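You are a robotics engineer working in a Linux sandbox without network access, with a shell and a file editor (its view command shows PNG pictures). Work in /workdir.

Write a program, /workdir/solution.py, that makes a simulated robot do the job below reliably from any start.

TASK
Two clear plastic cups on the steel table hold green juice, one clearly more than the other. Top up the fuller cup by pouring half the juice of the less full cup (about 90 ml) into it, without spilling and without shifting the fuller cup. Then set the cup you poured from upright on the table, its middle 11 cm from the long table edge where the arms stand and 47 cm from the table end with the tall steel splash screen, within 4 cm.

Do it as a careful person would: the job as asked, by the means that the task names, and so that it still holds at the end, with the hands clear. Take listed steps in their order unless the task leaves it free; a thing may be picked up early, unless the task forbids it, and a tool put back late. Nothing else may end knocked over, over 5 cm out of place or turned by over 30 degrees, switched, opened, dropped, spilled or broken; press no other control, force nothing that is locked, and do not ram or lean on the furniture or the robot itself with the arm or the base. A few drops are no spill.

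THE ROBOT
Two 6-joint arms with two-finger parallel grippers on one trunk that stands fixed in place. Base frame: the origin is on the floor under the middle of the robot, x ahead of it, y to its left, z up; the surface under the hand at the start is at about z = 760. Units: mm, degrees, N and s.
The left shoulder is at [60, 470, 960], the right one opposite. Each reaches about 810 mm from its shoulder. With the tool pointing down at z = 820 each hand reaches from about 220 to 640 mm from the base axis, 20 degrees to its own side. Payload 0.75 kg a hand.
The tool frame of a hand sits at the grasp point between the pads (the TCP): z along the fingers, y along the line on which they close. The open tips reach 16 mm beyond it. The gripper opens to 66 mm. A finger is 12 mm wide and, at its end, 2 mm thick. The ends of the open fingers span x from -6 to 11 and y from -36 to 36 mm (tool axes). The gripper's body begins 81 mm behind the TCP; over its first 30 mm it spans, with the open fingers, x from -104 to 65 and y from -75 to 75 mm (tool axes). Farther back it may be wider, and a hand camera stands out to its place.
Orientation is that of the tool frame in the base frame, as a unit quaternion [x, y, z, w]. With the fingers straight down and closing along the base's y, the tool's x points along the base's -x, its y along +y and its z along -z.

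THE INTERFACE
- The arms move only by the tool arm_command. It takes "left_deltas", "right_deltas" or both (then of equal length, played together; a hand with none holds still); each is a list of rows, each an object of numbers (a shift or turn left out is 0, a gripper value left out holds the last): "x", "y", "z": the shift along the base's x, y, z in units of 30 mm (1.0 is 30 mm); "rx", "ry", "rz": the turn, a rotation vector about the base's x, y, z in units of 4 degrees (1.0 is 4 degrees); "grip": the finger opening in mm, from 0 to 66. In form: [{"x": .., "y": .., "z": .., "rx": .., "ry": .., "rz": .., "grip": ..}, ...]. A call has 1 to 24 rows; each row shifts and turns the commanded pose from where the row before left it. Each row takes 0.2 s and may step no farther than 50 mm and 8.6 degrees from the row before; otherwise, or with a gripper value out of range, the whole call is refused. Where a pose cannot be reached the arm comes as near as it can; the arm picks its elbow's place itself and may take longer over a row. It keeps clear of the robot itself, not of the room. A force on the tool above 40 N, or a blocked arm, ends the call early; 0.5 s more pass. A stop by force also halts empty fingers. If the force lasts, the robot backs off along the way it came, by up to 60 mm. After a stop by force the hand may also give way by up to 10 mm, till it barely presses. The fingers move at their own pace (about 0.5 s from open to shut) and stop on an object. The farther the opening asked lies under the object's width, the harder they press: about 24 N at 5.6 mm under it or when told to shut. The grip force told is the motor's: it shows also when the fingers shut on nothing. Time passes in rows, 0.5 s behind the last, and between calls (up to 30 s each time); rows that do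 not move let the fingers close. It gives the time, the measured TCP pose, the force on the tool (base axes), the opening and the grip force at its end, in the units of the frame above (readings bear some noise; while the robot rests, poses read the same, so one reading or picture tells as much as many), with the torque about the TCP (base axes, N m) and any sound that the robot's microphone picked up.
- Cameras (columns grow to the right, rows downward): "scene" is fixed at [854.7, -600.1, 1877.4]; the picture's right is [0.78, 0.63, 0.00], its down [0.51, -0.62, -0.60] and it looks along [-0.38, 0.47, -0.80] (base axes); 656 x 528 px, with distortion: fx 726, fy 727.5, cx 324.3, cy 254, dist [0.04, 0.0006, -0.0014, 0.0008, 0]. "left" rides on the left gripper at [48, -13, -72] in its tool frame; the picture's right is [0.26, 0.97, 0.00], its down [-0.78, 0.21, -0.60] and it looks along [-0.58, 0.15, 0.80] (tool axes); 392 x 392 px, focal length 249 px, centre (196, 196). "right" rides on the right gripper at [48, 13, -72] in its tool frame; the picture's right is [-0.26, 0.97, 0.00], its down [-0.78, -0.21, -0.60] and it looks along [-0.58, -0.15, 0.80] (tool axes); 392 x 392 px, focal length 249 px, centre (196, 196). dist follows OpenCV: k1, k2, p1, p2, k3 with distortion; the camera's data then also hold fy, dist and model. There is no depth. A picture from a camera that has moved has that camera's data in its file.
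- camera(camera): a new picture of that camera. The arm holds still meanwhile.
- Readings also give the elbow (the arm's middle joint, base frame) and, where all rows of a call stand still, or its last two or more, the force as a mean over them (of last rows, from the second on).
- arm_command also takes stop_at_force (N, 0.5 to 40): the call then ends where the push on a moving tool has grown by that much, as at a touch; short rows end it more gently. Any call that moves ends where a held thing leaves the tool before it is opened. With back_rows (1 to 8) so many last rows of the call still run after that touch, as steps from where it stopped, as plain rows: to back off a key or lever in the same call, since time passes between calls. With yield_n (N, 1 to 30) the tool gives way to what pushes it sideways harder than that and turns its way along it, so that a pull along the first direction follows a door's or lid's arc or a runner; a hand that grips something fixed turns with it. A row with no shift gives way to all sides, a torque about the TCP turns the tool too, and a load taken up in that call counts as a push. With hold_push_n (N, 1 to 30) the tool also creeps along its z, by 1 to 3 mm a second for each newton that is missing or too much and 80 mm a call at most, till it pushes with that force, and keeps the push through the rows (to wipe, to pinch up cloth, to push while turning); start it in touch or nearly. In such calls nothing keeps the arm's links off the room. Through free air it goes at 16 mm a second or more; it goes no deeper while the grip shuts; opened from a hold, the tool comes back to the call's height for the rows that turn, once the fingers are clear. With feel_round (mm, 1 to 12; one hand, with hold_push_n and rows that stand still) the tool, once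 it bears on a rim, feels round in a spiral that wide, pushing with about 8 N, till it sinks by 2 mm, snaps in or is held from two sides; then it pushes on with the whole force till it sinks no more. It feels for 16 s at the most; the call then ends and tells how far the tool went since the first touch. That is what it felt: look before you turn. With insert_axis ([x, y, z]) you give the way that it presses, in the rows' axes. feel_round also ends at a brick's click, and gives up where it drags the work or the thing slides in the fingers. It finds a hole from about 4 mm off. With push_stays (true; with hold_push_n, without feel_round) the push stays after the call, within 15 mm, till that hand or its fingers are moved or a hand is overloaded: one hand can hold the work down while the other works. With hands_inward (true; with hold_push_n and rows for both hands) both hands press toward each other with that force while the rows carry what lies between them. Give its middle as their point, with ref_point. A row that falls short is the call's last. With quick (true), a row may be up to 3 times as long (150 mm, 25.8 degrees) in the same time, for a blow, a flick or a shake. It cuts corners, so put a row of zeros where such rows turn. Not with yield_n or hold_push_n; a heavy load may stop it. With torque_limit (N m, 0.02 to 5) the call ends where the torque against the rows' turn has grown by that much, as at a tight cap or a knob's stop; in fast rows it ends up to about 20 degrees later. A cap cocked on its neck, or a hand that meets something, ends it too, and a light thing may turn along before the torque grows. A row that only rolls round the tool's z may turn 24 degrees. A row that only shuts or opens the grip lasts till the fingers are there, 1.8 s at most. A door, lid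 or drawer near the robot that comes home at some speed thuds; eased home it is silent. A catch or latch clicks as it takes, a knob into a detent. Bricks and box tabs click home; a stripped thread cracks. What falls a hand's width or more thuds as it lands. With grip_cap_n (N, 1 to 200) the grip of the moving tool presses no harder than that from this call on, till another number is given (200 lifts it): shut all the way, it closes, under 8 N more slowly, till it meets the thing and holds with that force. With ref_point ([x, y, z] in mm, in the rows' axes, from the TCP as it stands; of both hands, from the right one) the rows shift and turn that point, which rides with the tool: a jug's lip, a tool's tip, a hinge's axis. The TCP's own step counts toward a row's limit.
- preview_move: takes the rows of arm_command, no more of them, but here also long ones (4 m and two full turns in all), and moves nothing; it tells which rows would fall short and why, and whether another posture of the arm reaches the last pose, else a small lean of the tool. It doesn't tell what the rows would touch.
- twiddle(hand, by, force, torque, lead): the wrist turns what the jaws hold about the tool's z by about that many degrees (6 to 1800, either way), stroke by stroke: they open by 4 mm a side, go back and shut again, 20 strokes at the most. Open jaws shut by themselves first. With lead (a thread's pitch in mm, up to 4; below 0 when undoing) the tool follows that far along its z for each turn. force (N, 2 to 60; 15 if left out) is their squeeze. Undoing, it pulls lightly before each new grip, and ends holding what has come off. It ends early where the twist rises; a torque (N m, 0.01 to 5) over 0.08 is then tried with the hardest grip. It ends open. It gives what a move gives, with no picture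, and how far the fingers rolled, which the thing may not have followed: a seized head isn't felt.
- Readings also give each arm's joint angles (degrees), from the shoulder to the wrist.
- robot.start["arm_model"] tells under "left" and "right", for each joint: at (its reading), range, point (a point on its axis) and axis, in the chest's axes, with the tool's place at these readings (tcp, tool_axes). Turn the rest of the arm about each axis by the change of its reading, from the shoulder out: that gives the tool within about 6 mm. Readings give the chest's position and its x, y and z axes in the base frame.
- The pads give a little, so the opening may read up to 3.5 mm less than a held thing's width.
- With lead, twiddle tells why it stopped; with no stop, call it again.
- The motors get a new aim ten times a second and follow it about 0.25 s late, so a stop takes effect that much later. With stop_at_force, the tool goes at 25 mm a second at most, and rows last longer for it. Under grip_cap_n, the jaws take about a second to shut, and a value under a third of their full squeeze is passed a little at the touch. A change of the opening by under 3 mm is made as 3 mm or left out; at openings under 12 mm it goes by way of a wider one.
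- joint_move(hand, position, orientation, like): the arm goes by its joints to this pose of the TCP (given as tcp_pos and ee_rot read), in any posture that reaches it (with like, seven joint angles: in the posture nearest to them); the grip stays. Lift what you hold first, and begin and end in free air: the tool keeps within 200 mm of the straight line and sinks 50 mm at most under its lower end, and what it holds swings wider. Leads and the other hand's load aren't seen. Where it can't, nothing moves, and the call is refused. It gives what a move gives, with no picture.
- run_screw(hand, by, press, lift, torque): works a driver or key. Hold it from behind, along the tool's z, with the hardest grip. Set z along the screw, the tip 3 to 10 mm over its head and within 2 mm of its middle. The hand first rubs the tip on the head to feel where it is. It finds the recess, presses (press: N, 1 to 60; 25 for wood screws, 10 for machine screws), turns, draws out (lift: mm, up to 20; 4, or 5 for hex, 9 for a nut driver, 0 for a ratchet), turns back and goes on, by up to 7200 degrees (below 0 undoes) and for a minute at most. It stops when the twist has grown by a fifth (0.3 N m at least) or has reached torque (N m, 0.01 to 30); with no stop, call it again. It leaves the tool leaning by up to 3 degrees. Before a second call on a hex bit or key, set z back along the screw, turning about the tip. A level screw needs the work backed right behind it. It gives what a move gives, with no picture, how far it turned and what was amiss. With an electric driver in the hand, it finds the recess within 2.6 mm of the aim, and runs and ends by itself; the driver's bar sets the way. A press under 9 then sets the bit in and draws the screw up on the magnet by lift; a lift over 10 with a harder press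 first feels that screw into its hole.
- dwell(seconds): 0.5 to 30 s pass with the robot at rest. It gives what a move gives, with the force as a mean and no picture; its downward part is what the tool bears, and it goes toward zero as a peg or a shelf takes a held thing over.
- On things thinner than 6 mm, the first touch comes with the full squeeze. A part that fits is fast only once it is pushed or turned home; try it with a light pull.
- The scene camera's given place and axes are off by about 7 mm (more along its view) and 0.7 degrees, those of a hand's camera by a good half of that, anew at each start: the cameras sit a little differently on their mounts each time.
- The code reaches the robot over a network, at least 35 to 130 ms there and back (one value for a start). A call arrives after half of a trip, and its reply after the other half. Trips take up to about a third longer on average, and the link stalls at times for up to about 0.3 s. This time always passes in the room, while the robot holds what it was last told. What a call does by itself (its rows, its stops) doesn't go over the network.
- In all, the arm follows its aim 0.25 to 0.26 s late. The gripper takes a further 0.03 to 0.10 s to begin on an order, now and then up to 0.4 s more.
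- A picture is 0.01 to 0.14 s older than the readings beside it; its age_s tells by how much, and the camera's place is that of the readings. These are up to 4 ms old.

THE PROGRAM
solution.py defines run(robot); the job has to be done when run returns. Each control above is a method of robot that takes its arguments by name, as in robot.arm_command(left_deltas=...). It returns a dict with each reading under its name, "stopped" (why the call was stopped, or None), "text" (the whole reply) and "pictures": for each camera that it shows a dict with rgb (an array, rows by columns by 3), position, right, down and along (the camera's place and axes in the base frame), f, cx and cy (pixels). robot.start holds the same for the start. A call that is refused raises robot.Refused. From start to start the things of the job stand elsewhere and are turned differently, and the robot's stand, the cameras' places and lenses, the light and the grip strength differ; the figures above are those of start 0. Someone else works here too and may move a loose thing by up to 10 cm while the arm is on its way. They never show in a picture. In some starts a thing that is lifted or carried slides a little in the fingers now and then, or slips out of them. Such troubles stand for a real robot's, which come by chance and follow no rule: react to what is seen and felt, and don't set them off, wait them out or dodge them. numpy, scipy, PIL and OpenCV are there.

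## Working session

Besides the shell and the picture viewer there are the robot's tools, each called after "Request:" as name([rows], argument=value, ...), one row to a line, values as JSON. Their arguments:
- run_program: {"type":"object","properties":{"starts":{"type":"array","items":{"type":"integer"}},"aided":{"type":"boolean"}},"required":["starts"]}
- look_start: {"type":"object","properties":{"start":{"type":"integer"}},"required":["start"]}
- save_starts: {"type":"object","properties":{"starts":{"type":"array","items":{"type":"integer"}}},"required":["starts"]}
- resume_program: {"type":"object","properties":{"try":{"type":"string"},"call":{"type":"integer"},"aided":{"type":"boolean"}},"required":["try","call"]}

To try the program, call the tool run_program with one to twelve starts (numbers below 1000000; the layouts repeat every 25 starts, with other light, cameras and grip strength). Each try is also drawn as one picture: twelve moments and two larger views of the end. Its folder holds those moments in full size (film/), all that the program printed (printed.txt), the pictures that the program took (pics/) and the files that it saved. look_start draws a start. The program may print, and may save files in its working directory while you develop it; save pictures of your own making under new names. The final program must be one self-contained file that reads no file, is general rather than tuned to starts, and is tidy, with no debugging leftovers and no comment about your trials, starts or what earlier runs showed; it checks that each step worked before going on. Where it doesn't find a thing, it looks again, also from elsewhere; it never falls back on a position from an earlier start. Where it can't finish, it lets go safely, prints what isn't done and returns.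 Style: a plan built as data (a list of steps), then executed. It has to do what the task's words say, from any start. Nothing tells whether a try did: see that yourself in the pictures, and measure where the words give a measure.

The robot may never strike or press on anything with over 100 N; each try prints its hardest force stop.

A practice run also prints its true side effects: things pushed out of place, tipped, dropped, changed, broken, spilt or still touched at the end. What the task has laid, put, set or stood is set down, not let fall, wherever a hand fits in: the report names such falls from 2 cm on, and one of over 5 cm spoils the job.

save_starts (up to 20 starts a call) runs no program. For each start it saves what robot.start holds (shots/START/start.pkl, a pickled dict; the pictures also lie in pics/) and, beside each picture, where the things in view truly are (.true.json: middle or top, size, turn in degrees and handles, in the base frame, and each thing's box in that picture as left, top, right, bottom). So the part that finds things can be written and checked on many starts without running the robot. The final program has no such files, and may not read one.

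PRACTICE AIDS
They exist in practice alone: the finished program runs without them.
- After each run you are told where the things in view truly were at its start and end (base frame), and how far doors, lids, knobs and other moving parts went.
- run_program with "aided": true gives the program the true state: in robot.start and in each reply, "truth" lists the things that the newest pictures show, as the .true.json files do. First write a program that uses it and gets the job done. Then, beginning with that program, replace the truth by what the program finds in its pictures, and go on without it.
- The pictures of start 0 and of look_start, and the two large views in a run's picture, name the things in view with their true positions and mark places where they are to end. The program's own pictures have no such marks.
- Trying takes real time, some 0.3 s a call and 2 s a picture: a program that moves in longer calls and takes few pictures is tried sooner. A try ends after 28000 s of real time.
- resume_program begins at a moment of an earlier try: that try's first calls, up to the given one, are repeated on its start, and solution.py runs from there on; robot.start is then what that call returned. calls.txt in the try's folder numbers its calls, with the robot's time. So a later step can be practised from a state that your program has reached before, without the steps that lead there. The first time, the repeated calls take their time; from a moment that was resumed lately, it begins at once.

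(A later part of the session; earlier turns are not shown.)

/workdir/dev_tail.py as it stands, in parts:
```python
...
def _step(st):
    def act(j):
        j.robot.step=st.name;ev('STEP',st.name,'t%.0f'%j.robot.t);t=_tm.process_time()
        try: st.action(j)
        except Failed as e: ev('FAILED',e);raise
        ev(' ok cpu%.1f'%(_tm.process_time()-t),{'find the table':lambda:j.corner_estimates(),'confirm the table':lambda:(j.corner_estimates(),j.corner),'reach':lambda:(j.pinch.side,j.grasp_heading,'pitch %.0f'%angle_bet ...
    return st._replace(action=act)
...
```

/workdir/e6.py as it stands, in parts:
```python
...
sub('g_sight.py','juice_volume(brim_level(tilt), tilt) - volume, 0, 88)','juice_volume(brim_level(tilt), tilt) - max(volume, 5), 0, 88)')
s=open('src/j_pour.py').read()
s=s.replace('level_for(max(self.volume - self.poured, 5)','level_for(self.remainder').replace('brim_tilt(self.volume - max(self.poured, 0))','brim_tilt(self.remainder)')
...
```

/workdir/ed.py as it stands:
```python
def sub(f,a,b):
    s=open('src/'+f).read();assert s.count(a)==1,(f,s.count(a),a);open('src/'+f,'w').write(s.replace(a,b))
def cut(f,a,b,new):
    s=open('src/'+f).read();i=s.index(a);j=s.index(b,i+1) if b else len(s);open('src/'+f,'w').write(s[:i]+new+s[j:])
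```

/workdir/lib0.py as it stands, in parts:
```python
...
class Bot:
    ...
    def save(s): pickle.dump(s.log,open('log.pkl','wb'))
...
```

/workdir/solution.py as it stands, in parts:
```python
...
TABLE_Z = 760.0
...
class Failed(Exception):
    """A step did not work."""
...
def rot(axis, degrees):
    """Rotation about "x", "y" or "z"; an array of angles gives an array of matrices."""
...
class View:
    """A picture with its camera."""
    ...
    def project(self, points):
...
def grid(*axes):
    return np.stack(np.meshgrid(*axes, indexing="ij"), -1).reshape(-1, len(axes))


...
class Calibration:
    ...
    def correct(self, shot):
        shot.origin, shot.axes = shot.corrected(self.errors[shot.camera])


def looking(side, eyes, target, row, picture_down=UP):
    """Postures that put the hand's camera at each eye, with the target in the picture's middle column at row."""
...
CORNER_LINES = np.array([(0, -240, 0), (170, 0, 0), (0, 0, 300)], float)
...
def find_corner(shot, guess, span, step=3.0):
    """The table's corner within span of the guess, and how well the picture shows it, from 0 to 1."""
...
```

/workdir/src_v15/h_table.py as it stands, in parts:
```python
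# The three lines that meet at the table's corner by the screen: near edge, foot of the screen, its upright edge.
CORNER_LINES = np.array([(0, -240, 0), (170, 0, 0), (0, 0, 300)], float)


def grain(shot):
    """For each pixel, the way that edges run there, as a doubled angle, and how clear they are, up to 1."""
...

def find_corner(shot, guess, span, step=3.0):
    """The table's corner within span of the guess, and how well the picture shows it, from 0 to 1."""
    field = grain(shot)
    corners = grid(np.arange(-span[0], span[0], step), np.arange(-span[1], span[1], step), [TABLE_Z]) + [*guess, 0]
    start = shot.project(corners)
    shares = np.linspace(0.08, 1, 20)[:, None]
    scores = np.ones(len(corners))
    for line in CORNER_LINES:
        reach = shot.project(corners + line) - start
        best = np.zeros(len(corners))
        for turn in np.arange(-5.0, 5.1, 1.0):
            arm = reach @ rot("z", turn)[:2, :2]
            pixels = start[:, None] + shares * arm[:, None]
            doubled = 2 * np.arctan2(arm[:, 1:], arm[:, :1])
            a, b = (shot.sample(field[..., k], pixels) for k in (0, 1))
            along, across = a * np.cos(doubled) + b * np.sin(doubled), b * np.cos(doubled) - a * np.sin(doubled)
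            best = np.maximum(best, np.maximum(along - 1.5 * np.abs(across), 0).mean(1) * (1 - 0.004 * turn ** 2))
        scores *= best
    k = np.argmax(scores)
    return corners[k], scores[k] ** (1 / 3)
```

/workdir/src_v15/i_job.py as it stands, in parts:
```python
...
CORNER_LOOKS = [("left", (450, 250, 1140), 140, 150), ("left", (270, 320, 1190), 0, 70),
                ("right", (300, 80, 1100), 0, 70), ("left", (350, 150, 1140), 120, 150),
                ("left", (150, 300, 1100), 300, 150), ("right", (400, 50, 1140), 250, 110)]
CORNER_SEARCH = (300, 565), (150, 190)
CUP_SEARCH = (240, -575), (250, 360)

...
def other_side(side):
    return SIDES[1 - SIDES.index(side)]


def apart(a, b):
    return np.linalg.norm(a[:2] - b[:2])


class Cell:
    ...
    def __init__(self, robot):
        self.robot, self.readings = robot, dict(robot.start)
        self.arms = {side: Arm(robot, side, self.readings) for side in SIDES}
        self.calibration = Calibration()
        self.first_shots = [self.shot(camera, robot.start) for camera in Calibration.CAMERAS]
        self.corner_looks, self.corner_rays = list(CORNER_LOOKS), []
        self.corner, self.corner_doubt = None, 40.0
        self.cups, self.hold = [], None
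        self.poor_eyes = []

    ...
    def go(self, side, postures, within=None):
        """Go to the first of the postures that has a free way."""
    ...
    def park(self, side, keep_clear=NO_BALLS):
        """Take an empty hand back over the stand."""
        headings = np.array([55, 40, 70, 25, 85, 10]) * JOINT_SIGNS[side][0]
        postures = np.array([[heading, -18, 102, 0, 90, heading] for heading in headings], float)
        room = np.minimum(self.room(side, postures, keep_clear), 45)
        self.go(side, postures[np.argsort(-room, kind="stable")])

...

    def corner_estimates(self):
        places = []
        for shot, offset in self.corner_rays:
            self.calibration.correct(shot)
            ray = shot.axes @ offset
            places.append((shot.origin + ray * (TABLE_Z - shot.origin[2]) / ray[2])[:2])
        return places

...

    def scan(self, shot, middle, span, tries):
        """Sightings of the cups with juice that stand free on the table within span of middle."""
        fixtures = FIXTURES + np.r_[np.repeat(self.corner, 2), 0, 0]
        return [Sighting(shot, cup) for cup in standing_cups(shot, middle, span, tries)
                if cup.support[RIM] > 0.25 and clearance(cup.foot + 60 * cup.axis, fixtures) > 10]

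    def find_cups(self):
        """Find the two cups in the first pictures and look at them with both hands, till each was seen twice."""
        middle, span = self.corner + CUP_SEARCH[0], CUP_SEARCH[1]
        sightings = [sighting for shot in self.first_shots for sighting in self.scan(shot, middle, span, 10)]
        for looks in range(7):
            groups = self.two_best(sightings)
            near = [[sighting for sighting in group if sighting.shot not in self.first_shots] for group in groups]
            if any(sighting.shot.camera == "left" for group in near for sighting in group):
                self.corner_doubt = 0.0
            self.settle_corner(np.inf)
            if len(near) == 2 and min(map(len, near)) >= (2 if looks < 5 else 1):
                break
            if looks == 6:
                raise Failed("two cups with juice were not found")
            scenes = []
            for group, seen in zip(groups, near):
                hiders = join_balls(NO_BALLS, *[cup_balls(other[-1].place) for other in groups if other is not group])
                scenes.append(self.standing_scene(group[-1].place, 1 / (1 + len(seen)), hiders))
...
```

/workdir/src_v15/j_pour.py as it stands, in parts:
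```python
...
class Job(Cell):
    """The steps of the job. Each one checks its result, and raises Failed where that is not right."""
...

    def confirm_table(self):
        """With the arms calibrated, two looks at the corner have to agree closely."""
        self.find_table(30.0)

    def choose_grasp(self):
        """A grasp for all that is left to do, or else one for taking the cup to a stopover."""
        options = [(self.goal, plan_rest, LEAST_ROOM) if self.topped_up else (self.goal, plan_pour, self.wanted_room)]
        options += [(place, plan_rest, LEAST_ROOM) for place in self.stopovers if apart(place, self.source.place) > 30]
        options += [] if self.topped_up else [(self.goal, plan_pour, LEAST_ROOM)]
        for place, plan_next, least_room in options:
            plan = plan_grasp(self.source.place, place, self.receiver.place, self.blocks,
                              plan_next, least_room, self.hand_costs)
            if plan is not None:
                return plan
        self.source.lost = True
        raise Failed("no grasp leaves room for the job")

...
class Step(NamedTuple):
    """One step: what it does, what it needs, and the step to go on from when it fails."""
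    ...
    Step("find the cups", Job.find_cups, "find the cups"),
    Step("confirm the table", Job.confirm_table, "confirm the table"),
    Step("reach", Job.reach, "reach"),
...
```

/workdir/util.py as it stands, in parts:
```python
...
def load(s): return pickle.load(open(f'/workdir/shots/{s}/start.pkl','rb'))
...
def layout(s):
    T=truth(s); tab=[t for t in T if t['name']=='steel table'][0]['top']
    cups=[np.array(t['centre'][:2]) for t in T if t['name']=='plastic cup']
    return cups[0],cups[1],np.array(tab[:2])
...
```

View /workdir/pics/cn.png

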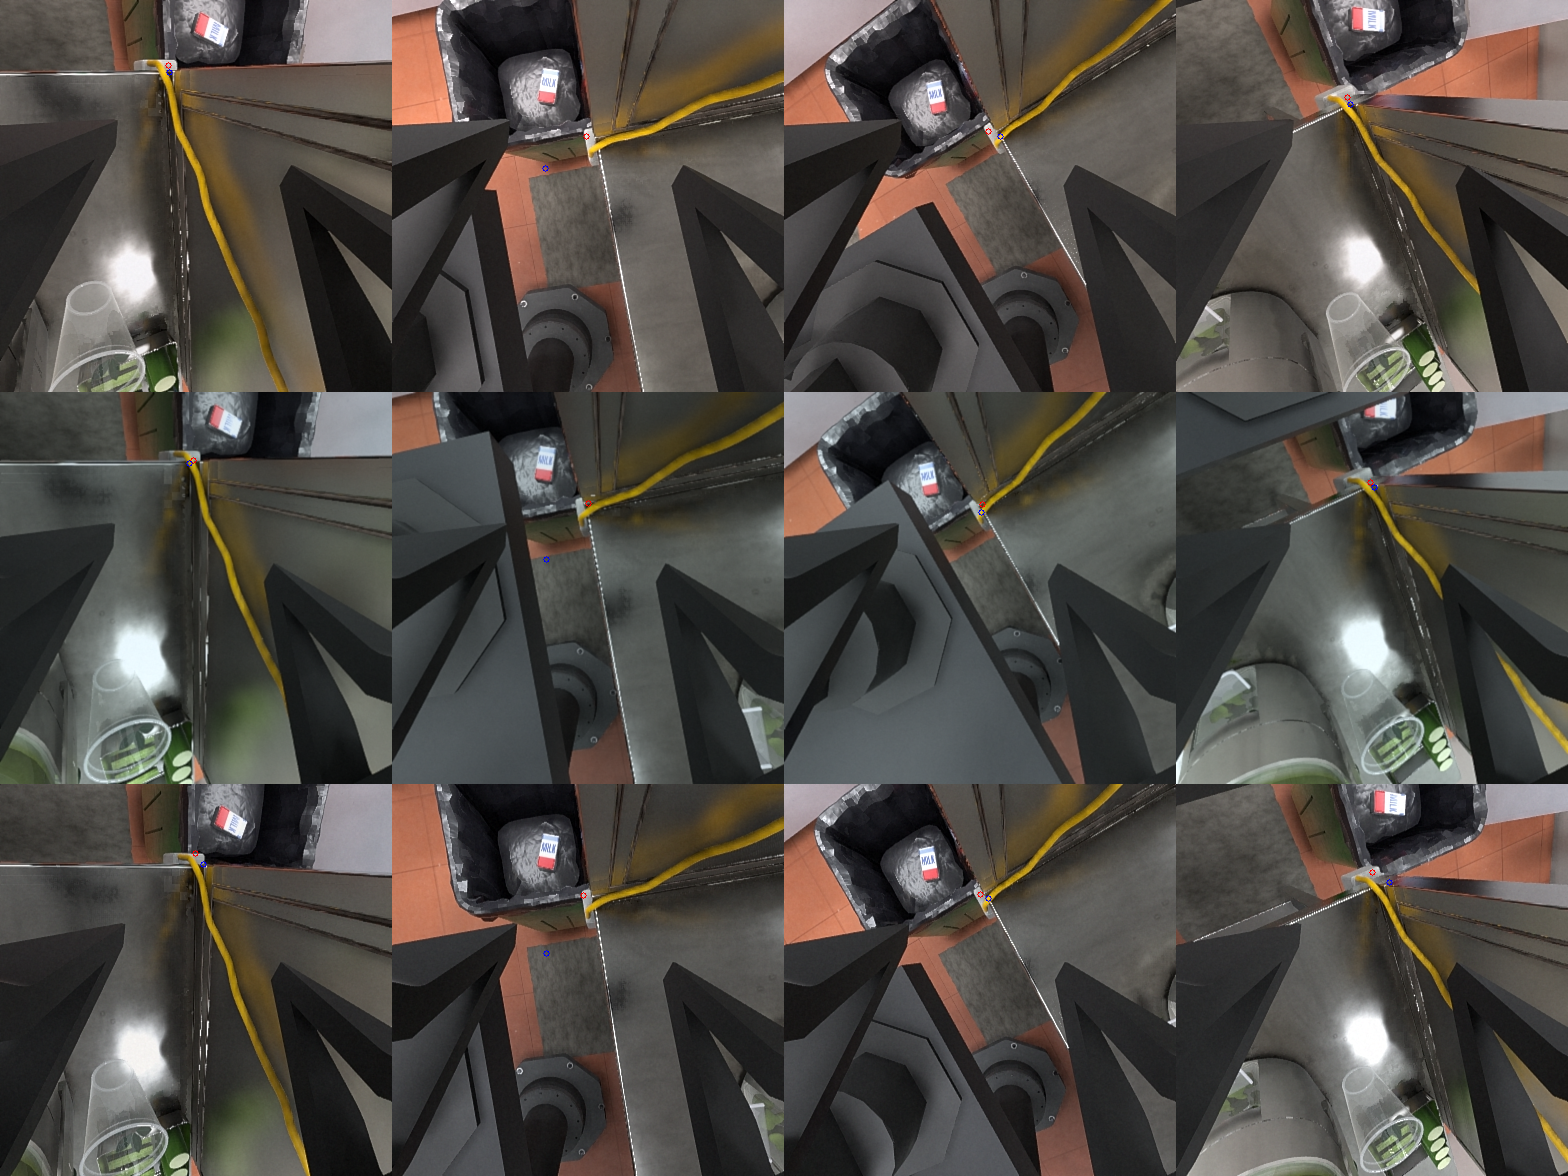

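```bash
cd /workdir; cat > t23.py <<'E'
import glob,re,pickle,numpy as np,util,cv2,sys
import solution as S
from solution import *
base=S.CORNER_LINES.copy()
class Sh(View):
    def __init__(s,d):
        View.__init__(s,dict(rgb=d['rgb'],position=d['origin'],right=d['axes'][:,0],down=d['axes'][:,1],along=d['axes'][:,2],f=d['focal'][0],cx=196,cy=196));s.camera='left'
for lens in [(240,170,300),(150,170,180),(150,170,130),(110,130,150),(170,220,150)]:
  S.CORNER_LINES=np.array([(0,-lens[0],0),(lens[1],0,0),(0,0,lens[2])],float)
  for k in (-4,-1):
    out=[]
    for f in sorted(glob.glob('runs/030*/corner.pkl')):
        s=int(re.search(r'start(\d+)',f).group(1)); c=util.layout(s%25)[2]+[-310,540]
        d=pickle.load(open(f,'rb'))[k];sh=Sh(d)
        e,cl=find_corner(sh,c,(70,70),2.0)
        alt=max(find_corner(sh,c+o,sp,3.0)[1] for o,sp in (([0,55],(70,25)),([0,-55],(70,25)),([55,0],(25,70)),([-55,0],(25,70))))
        out.append('(%3.0f %3.0f)%.2f/%.2f'%(*(e[:2]-c),cl,alt))
    print(lens,k,' '.join(out))
E
python3 t23.py
```

```text
(240, 170, 300) -4 (  6   2)0.42/0.29 (  2  -4)0.44/0.35 (  8   6)0.41/0.34 ( 14  12)0.48/0.38 (  8 -10)0.44/0.36 (  0   6)0.44/0.36 ( -4  -2)0.43/0.29 (  8   4)0.45/0.33
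(240, 170, 300) -1 (  8   0)0.28/0.17 (  6   4)0.31/0.20 ( 12  14)0.31/0.25 ( 20  18)0.35/0.25 (  8  -2)0.30/0.20 (  0   6)0.32/0.21 (  0  10)0.29/0.19 ( 10   4)0.34/0.25
(150, 170, 180) -4 (  6   2)0.73/0.49 (  2  -4)0.70/0.55 (  6  -4)0.64/0.52 ( 12   8)0.72/0.57 (  6  14)0.66/0.51 ( -4   8)0.71/0.58 ( -4  -2)0.67/0.47 (  6   2)0.68/0.48
(150, 170, 180) -1 ( 10   2)0.40/0.30 (  6   4)0.49/0.36 ( 12  10)0.54/0.45 ( 20  16)0.54/0.45 (  8   6)0.47/0.37 (  0   6)0.50/0.37 ( -2   4)0.47/0.36 (  8   0)0.55/0.45
(150, 170, 130) -4 (  4   2)0.71/0.49 (  0  -6)0.66/0.53 (  6  -2)0.63/0.49 ( 12   8)0.70/0.55 (  6  14)0.65/0.50 ( -4  10)0.70/0.55 ( -6  -2)0.65/0.45 (  6   2)0.63/0.46
(150, 170, 130) -1 ( 10   6)0.37/0.29 (  6  12)0.46/0.44 ( 12  10)0.50/0.43 ( 22  16)0.51/0.45 (  8   6)0.48/0.37 (  0   6)0.47/0.37 ( -2  10)0.45/0.42 ( 12  14)0.52/0.43
(110, 130, 150) -4 (  6   0)0.71/0.41 (  0  -4)0.67/0.43 (  6  -6)0.63/0.48 ( 14   6)0.67/0.50 (  6  -8)0.65/0.44 ( -4   8)0.68/0.50 ( -4   2)0.62/0.39 (  6   4)0.64/0.42
(110, 130, 150) -1 (  8   0)0.44/0.29 (  4   2)0.54/0.42 ( 10  10)0.60/0.40 ( 20  10)0.57/0.40 (  8   6)0.54/0.34 (  0   6)0.56/0.33 (  0  12)0.49/0.41 (  8   2)0.60/0.37
(170, 220, 150) -4 (  6   2)0.69/0.54 (  0   6)0.68/0.56 (  6  10)0.63/0.56 ( 14  12)0.73/0.56 (  6  -2)0.68/0.54 ( -4   8)0.72/0.60 ( -4   4)0.66/0.50 (  6   4)0.67/0.53
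(170, 220, 150) -1 ( 12   6)0.38/0.33 (  4   6)0.47/0.39 ( 10  10)0.53/0.45 ( 20  14)0.49/0.45 ( 10   4)0.47/0.42 (  0   8)0.47/0.39 (  0  12)0.44/0.39 (  8   6)0.50/0.45
```

```bash
cd /workdir; cat > e8.py <<'E'
from ed import *
sub('src/h_table.py','''CORNER_LINES = np.array([(0, -240, 0), (170, 0, 0), (0, 0, 300)], float)
''','''CORNER_LINES = np.array([(0, -1, 0), (1, 0, 0), (0, 0, 1)], float)
''')
sub('src/h_table.py','''def find_corner(shot, guess, span, step=3.0):
    """The table's corner within span of the guess, and how well the picture shows it, from 0 to 1."""
    field = grain(shot)
    corners = grid(np.arange(-span[0], span[0], step), np.arange(-span[1], span[1], step), [TABLE_Z]) + [*guess, 0]
''','''def find_corner(shot, guess, span, lengths):
    """The table's corner within span of the guess, and how well its lines show over these lengths, from 0 to 1."""
    field = grain(shot)
    corners = grid(np.arange(-span[0], span[0], 3.0), np.arange(-span[1], span[1], 3.0), [TABLE_Z]) + [*guess, 0]
''')
sub('src/h_table.py','''    for line in CORNER_LINES:
        reach = shot.project(corners + line) - start
''','''    for line, length in zip(CORNER_LINES, lengths):
        reach = shot.project(corners + length * line) - start
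''')
sub('src/i_job.py','''CORNER_SEARCH = (300, 565), (150, 190)
''','''CORNER_SEARCH = (300, 565), (150, 190), (240, 170, 300)
# Places of the left hand's camera, from the corner, for measuring it from close by.
CLOSE_LOOKS = np.array([(0, -160, 310), (-30, -190, 330), (30, -200, 300)], float)
''')
sub('src/i_job.py','''        self.corner_looks, self.corner_rays = list(CORNER_LOOKS), []
''','''        self.corner_looks, self.far_rays, self.corner_rays = list(CORNER_LOOKS), [], []
''')
cut('src/i_job.py','    def corner_estimates(self):','    def scan(self','''    def on_table(self, shot, offset):
        """Where a ray, given in the frame of a shot's camera, meets the table."""
        self.calibration.correct(shot)
        ray = shot.axes @ offset
        return (shot.origin + ray * (TABLE_Z - shot.origin[2]) / ray[2])[:2]

    def settle_corner(self):
        self.corner = np.mean([self.on_table(*ray) for ray in self.corner_rays], 0)

    def rays_to_corner(self, side, eye, target, heading, row, search, least):
        """Look at the table's corner from about that eye. Gives a list with the ray to it, if it shows clearly."""
        shifts = grid(*[(0, -35, 35)] * 3)
        q = looking(side, eye + shifts, target, row, rot("z", heading)[:, 0])
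        if side == "right" or self.calibration.sightings:
            self.park(other_side(side))
        room = self.room(side, q)
        order = np.argsort(np.linalg.norm(shifts, axis=1) / 10 - np.minimum(room, 25))
        if room.max() <= 10:
            return []
        self.go(side, q[order][room[order] > 10])
        shot = self.shot(side)
        corner, clearness = find_corner(shot, *search)
        return [(shot, (corner - shot.origin) @ shot.axes)] if clearness > least else []

    def find_table(self, tolerance=60.0):
        """Find the corner of the table's near edge and its end with the screen: look till two looks agree."""
        def gap(pair):
            return apart(self.on_table(*pair[0]), self.on_table(*pair[1]))

        while min(map(gap, combinations(self.far_rays, 2)), default=np.inf) > tolerance:
            if not self.corner_looks:
                self.corner_looks = list(CORNER_LOOKS)
                raise Failed("the table's corner was not found")
            side, eye, heading, row = self.corner_looks.pop(0)
            guess = np.median([self.on_table(*ray) for ray in self.far_rays] or [CORNER_SEARCH[0]], 0)
            target = np.r_[guess + [20, -20], TABLE_Z + 20]
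            self.far_rays += self.rays_to_corner(side, eye, target, heading, row, CORNER_SEARCH, 0.42)
        self.corner_rays = min(combinations(self.far_rays, 2), key=gap)
        self.settle_corner()

    def measure_table(self):
        """With the arms calibrated, measure the corner from close by. Failing that, far looks have to agree closely."""
        corner, search = np.r_[self.corner, TABLE_Z], (self.corner, (54, 54), (110, 130, 150))
        for offset in CLOSE_LOOKS:
            with suppress(NoWay):
                rays = self.rays_to_corner("left", corner + offset, corner, 0, 70, search, 0.52)
                if rays:
                    self.corner_rays = rays
                    self.settle_corner()
                    return
        self.find_table(30.0)

''')
sub('src/i_job.py','self.settle_corner(np.inf)','self.settle_corner()')
sub('src/j_pour.py','self.settle_corner(np.inf)','self.settle_corner()')
cut('src/j_pour.py','    def confirm_table(self):','    def choose_grasp','')
sub('src/j_pour.py','''Step("confirm the table", Job.confirm_table, "confirm the table")''','''Step("measure the table", Job.measure_table, "measure the table")''')
sub('dev_tail.py',"""'find the table':lambda:j.corner_estimates(),'confirm the table':lambda:(j.corner_estimates(),j.corner)""","""'find the table':lambda:[j.on_table(*r) for r in j.far_rays],'measure the table':lambda:([j.on_table(*r) for r in j.far_rays],j.corner)""")
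E
cat ed.py; python3 e8.py; cat src/*.py > solution.py; python3 -c "import solution"; awk 'length>120' solution.py; diff <(cat src_v15/*.py) solution.py | head -150 | grep -c .
```

```text
def sub(f,a,b):
    s=open('src/'+f).read();assert s.count(a)==1,(f,s.count(a),a);open('src/'+f,'w').write(s.replace(a,b))
def cut(f,a,b,new):
    s=open('src/'+f).read();i=s.index(a);j=s.index(b,i+1) if b else len(s);open('src/'+f,'w').write(s[:i]+new+s[j:])
0Traceback (most recent call last):
  File "/workdir/e8.py", line 2, in <module>
    sub('src/h_table.py','''CORNER_LINES = np.array([(0, -240, 0), (170, 0, 0), (0, 0, 300)], float)
    ~~~^^^^^^^^^^^^^^^^^^^^^^^^^^^^^^^^^^^^^^^^^^^^^^^^^^^^^^^^^^^^^^^^^^^^^^^^^^^^^^^^^^^^^^^^^^^^^
    ''','''CORNER_LINES = np.array([(0, -1, 0), (1, 0, 0), (0, 0, 1)], float)
    ^^^^^^^^^^^^^^^^^^^^^^^^^^^^^^^^^^^^^^^^^^^^^^^^^^^^^^^^^^^^^^^^^^^^^^^^^
    ''')
    ^^^^
  File "/workdir/ed.py", line 2, in sub
    s=open('src/'+f).read();assert s.count(a)==1,(f,s.count(a),a);open('src/'+f,'w').write(s.replace(a,b))
      ~~~~^^^^^^^^^^
FileNotFoundError: [Errno 2] No such file or directory: 'src/src/h_table.py'
```

```bash
cd /workdir; sed -i "s#'src/#'#; s#sub('dev_tail.py'#sub('../dev_tail.py'#" e8.py; python3 e8.py; cat src/*.py > solution.py; python3 -c "import solution"; awk 'length>120' solution.py; diff <(cat src_v15/*.py) solution.py | grep -c .; grep -n "corner_estimates\|confirm" solution.py dev_tail.py; cat src/d_find.py | head -60
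```

```text
128


def juice_height(view, cup, up):
    """The level at which the juice's edge fits the picture best."""
    levels = np.arange(10.0, 114.0, 1.5)
    middle, half = cup.facing(view.origin)
    level, side = grid(levels, np.linspace(-np.pi, np.pi, 30, endpoint=False)).T
    stack = Cup(cup.foot, cup.axis)
    stack.level = level
    height = stack.shore(middle + side, up)
    kind = np.where(np.abs(side) < half, SHORE_NEAR, SHORE_FAR)
    strength = line_strengths(view, stack, up, (kind, middle + side, height), 0.5, 0.5)[0].max(1)
    strength = np.minimum(strength, 40) * (height > 3) * (height < CUP_H - 6)
    return levels[np.argmax(strength.reshape(len(levels), -1).sum(1))]


def likeness(view, guess, shifts, levels, up):
    """For each shift of the guess: how much the picture shows a rim over juice, and at which level."""
    ring = np.linspace(0, 2 * np.pi, 32, endpoint=False)

    def mean_on(image, points):
        pixels = view.project(points + shifts[:, None])
        return (view.sample(image, pixels) * view.inside(pixels)).mean(1)

    ridges, juice_edges, juice = view.cues
    scores = []
    for level in levels:
        height = np.clip(Cup(guess.foot, guess.axis, level).shore(ring, up), 0, CUP_H)
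        shore = guess.points(JUICE_R + TAPER * height, ring, height)
        surface = 0.7 * shore[::4] + 0.3 * shore.mean(0)
        scores.append(mean_on(juice, surface) * (0.2 + mean_on(juice_edges, shore)))
    scores = np.array(scores)
    rim = mean_on(ridges, guess.points(RIM_R, ring, RIM_Z))
    return scores.max(0) * (0.2 + rim), np.asarray(levels)[scores.argmax(0)]


def quality(cup):
    """About 1 for a cup with juice seen whole, under 0.4 for anything else."""
    rim, wall, foot, near, far = cup.support
    return (0.4 * rim + 0.05 * wall + 0.15 * foot + 0.15 * near + 0.25 * far) * min(1.0, 0.3 + cup.apart)


def with_best_level(view, cup, up, loose):
    level = juice_height(view, cup, cup.axis if up is None else up)
    if abs(level - cup.level) < 2.5:
        return cup
    return fit_cup(view, Cup(cup.foot, cup.axis, level), up, loose, (3, 2, 2, 1.5))


def with_best_distance(view, cup, loose):
    """Fit a standing cup again from nearer, farther and higher, as lines may be mistaken, and keep the best."""
    for _ in range(3 if quality(cup) < 0.9 else 0):
        sight = cup.mouth - 20 * cup.axis - view.origin
        starts = [Cup(cup.foot + share * sight + lift * cup.axis, cup.axis, cup.level - lift)
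                  for share, lift in ((-0.14, 0), (-0.07, 0), (0.06, 0), (-0.03, 7))]
        others = [fit_cup(view, start, None, loose, (7, 5, 4, 3, 2, 2, 1.5)) for start in starts]
        best = max((with_best_level(view, other, None, loose) for other in others), key=quality)
        if quality(best) < quality(cup) + 0.02:
            break
        cup = best
```

```bash
cd /workdir; python3 -c "
from PIL import Image
ims=['091_left','095_left','100_left','104_left','138_left','140_left']
W=Image.new('RGB',(500*3,500*2))
for i,n in enumerate(ims):
    W.paste(Image.open(f'runs/029_start1111/pics/{n}.png').convert('RGB').crop((90,20,310,240)).resize((500,500),Image.LANCZOS),((i%3)*500,(i//3)*500))
W.save('pics/m1111d.png')
"
```

```text
(no output)
```

View /workdir/pics/m1111d.png

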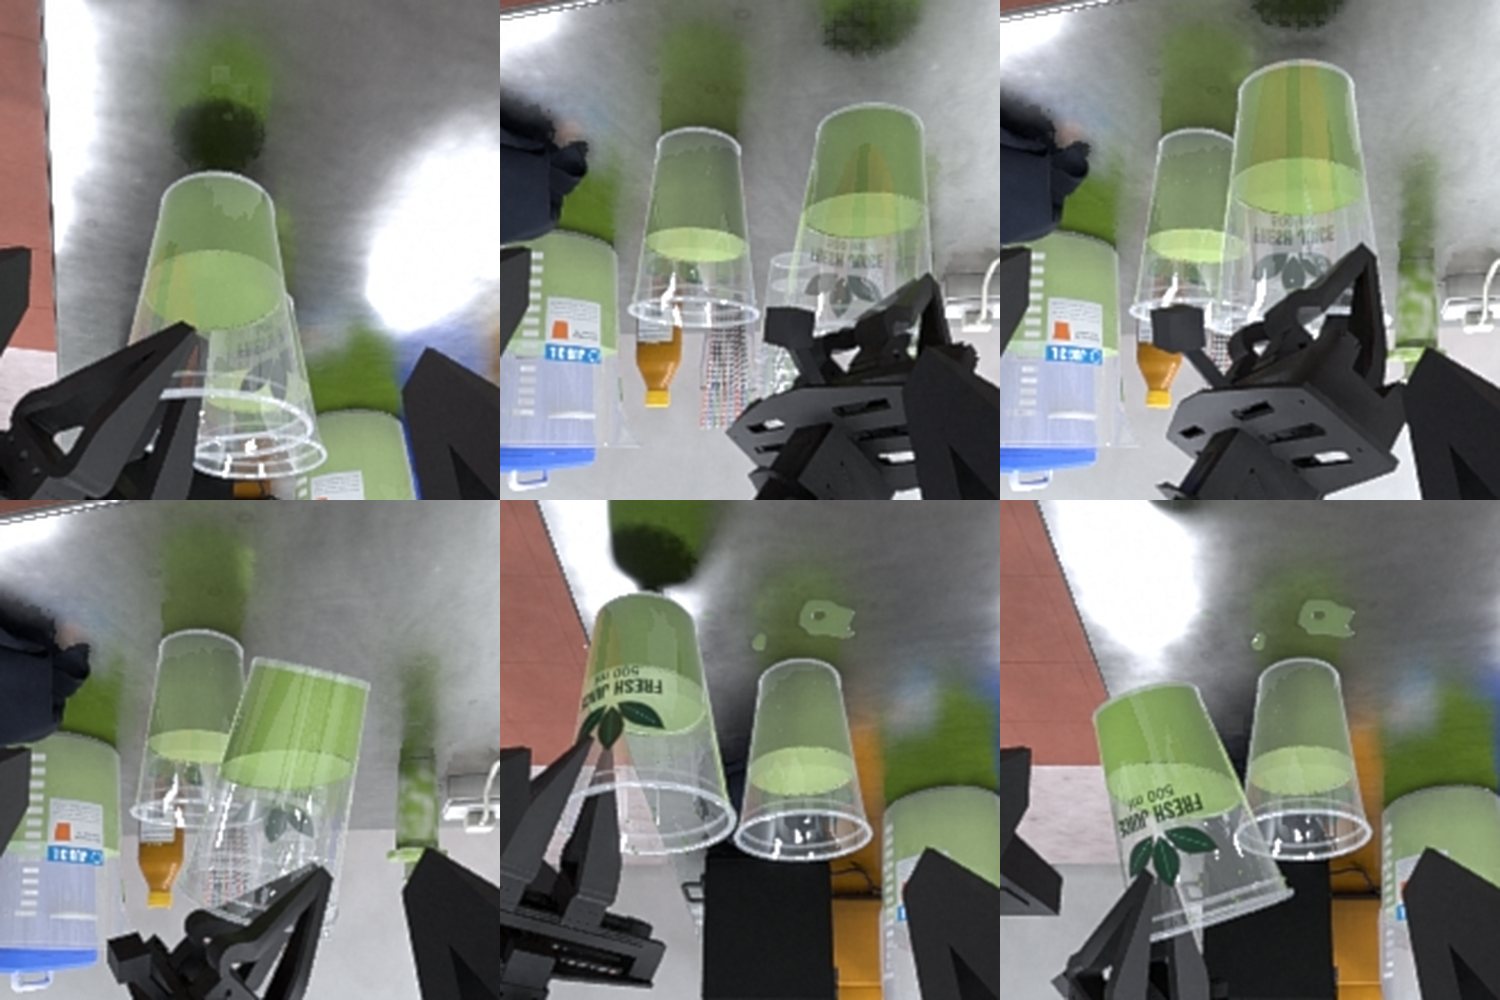

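```bash
cd /workdir; cp -r src src_v16; cat src/*.py > solution.py; md5sum solution.py; python3 -m pyflakes solution.py 2>&1 | head; sed -n '/^def find_corner/,/^class Known/p' solution.py
```

```text
be4319b8a77209bf62866ef737e4b345  solution.py
python3.13: No module named pyflakes
def find_corner(shot, guess, span, lengths):
    """The table's corner within span of the guess, and how well its lines show over these lengths, from 0 to 1."""
    field = grain(shot)
    corners = grid(np.arange(-span[0], span[0], 3.0), np.arange(-span[1], span[1], 3.0), [TABLE_Z]) + [*guess, 0]
    start = shot.project(corners)
    shares = np.linspace(0.08, 1, 20)[:, None]
    scores = np.ones(len(corners))
    for line, length in zip(CORNER_LINES, lengths):
        reach = shot.project(corners + length * line) - start
        best = np.zeros(len(corners))
        for turn in np.arange(-5.0, 5.1, 1.0):
            arm = reach @ rot("z", turn)[:2, :2]
            pixels = start[:, None] + shares * arm[:, None]
            doubled = 2 * np.arctan2(arm[:, 1:], arm[:, :1])
            a, b = (shot.sample(field[..., k], pixels) for k in (0, 1))
            along, across = a * np.cos(doubled) + b * np.sin(doubled), b * np.cos(doubled) - a * np.sin(doubled)
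            best = np.maximum(best, np.maximum(along - 1.5 * np.abs(across), 0).mean(1) * (1 - 0.004 * turn ** 2))
        scores *= best
    k = np.argmax(scores)
    return corners[k], scores[k] ** (1 / 3)


# Looks at the table's corner: hand, place of its camera, heading of the picture's down, row of the corner.
CORNER_LOOKS = [("left", (450, 250, 1140), 140, 150), ("left", (270, 320, 1190), 0, 70),
                ("right", (300, 80, 1100), 0, 70), ("left", (350, 150, 1140), 120, 150),
                ("left", (150, 300, 1100), 300, 150), ("right", (400, 50, 1140), 250, 110)]
CORNER_SEARCH = (300, 565), (150, 190), (240, 170, 300)
# Places of the left hand's camera, from the corner, for measuring it from close by.
CLOSE_LOOKS = np.array([(0, -160, 310), (-30, -190, 330), (30, -200, 300)], float)
CUP_SEARCH = (240, -575), (250, 360)


class Known:
```

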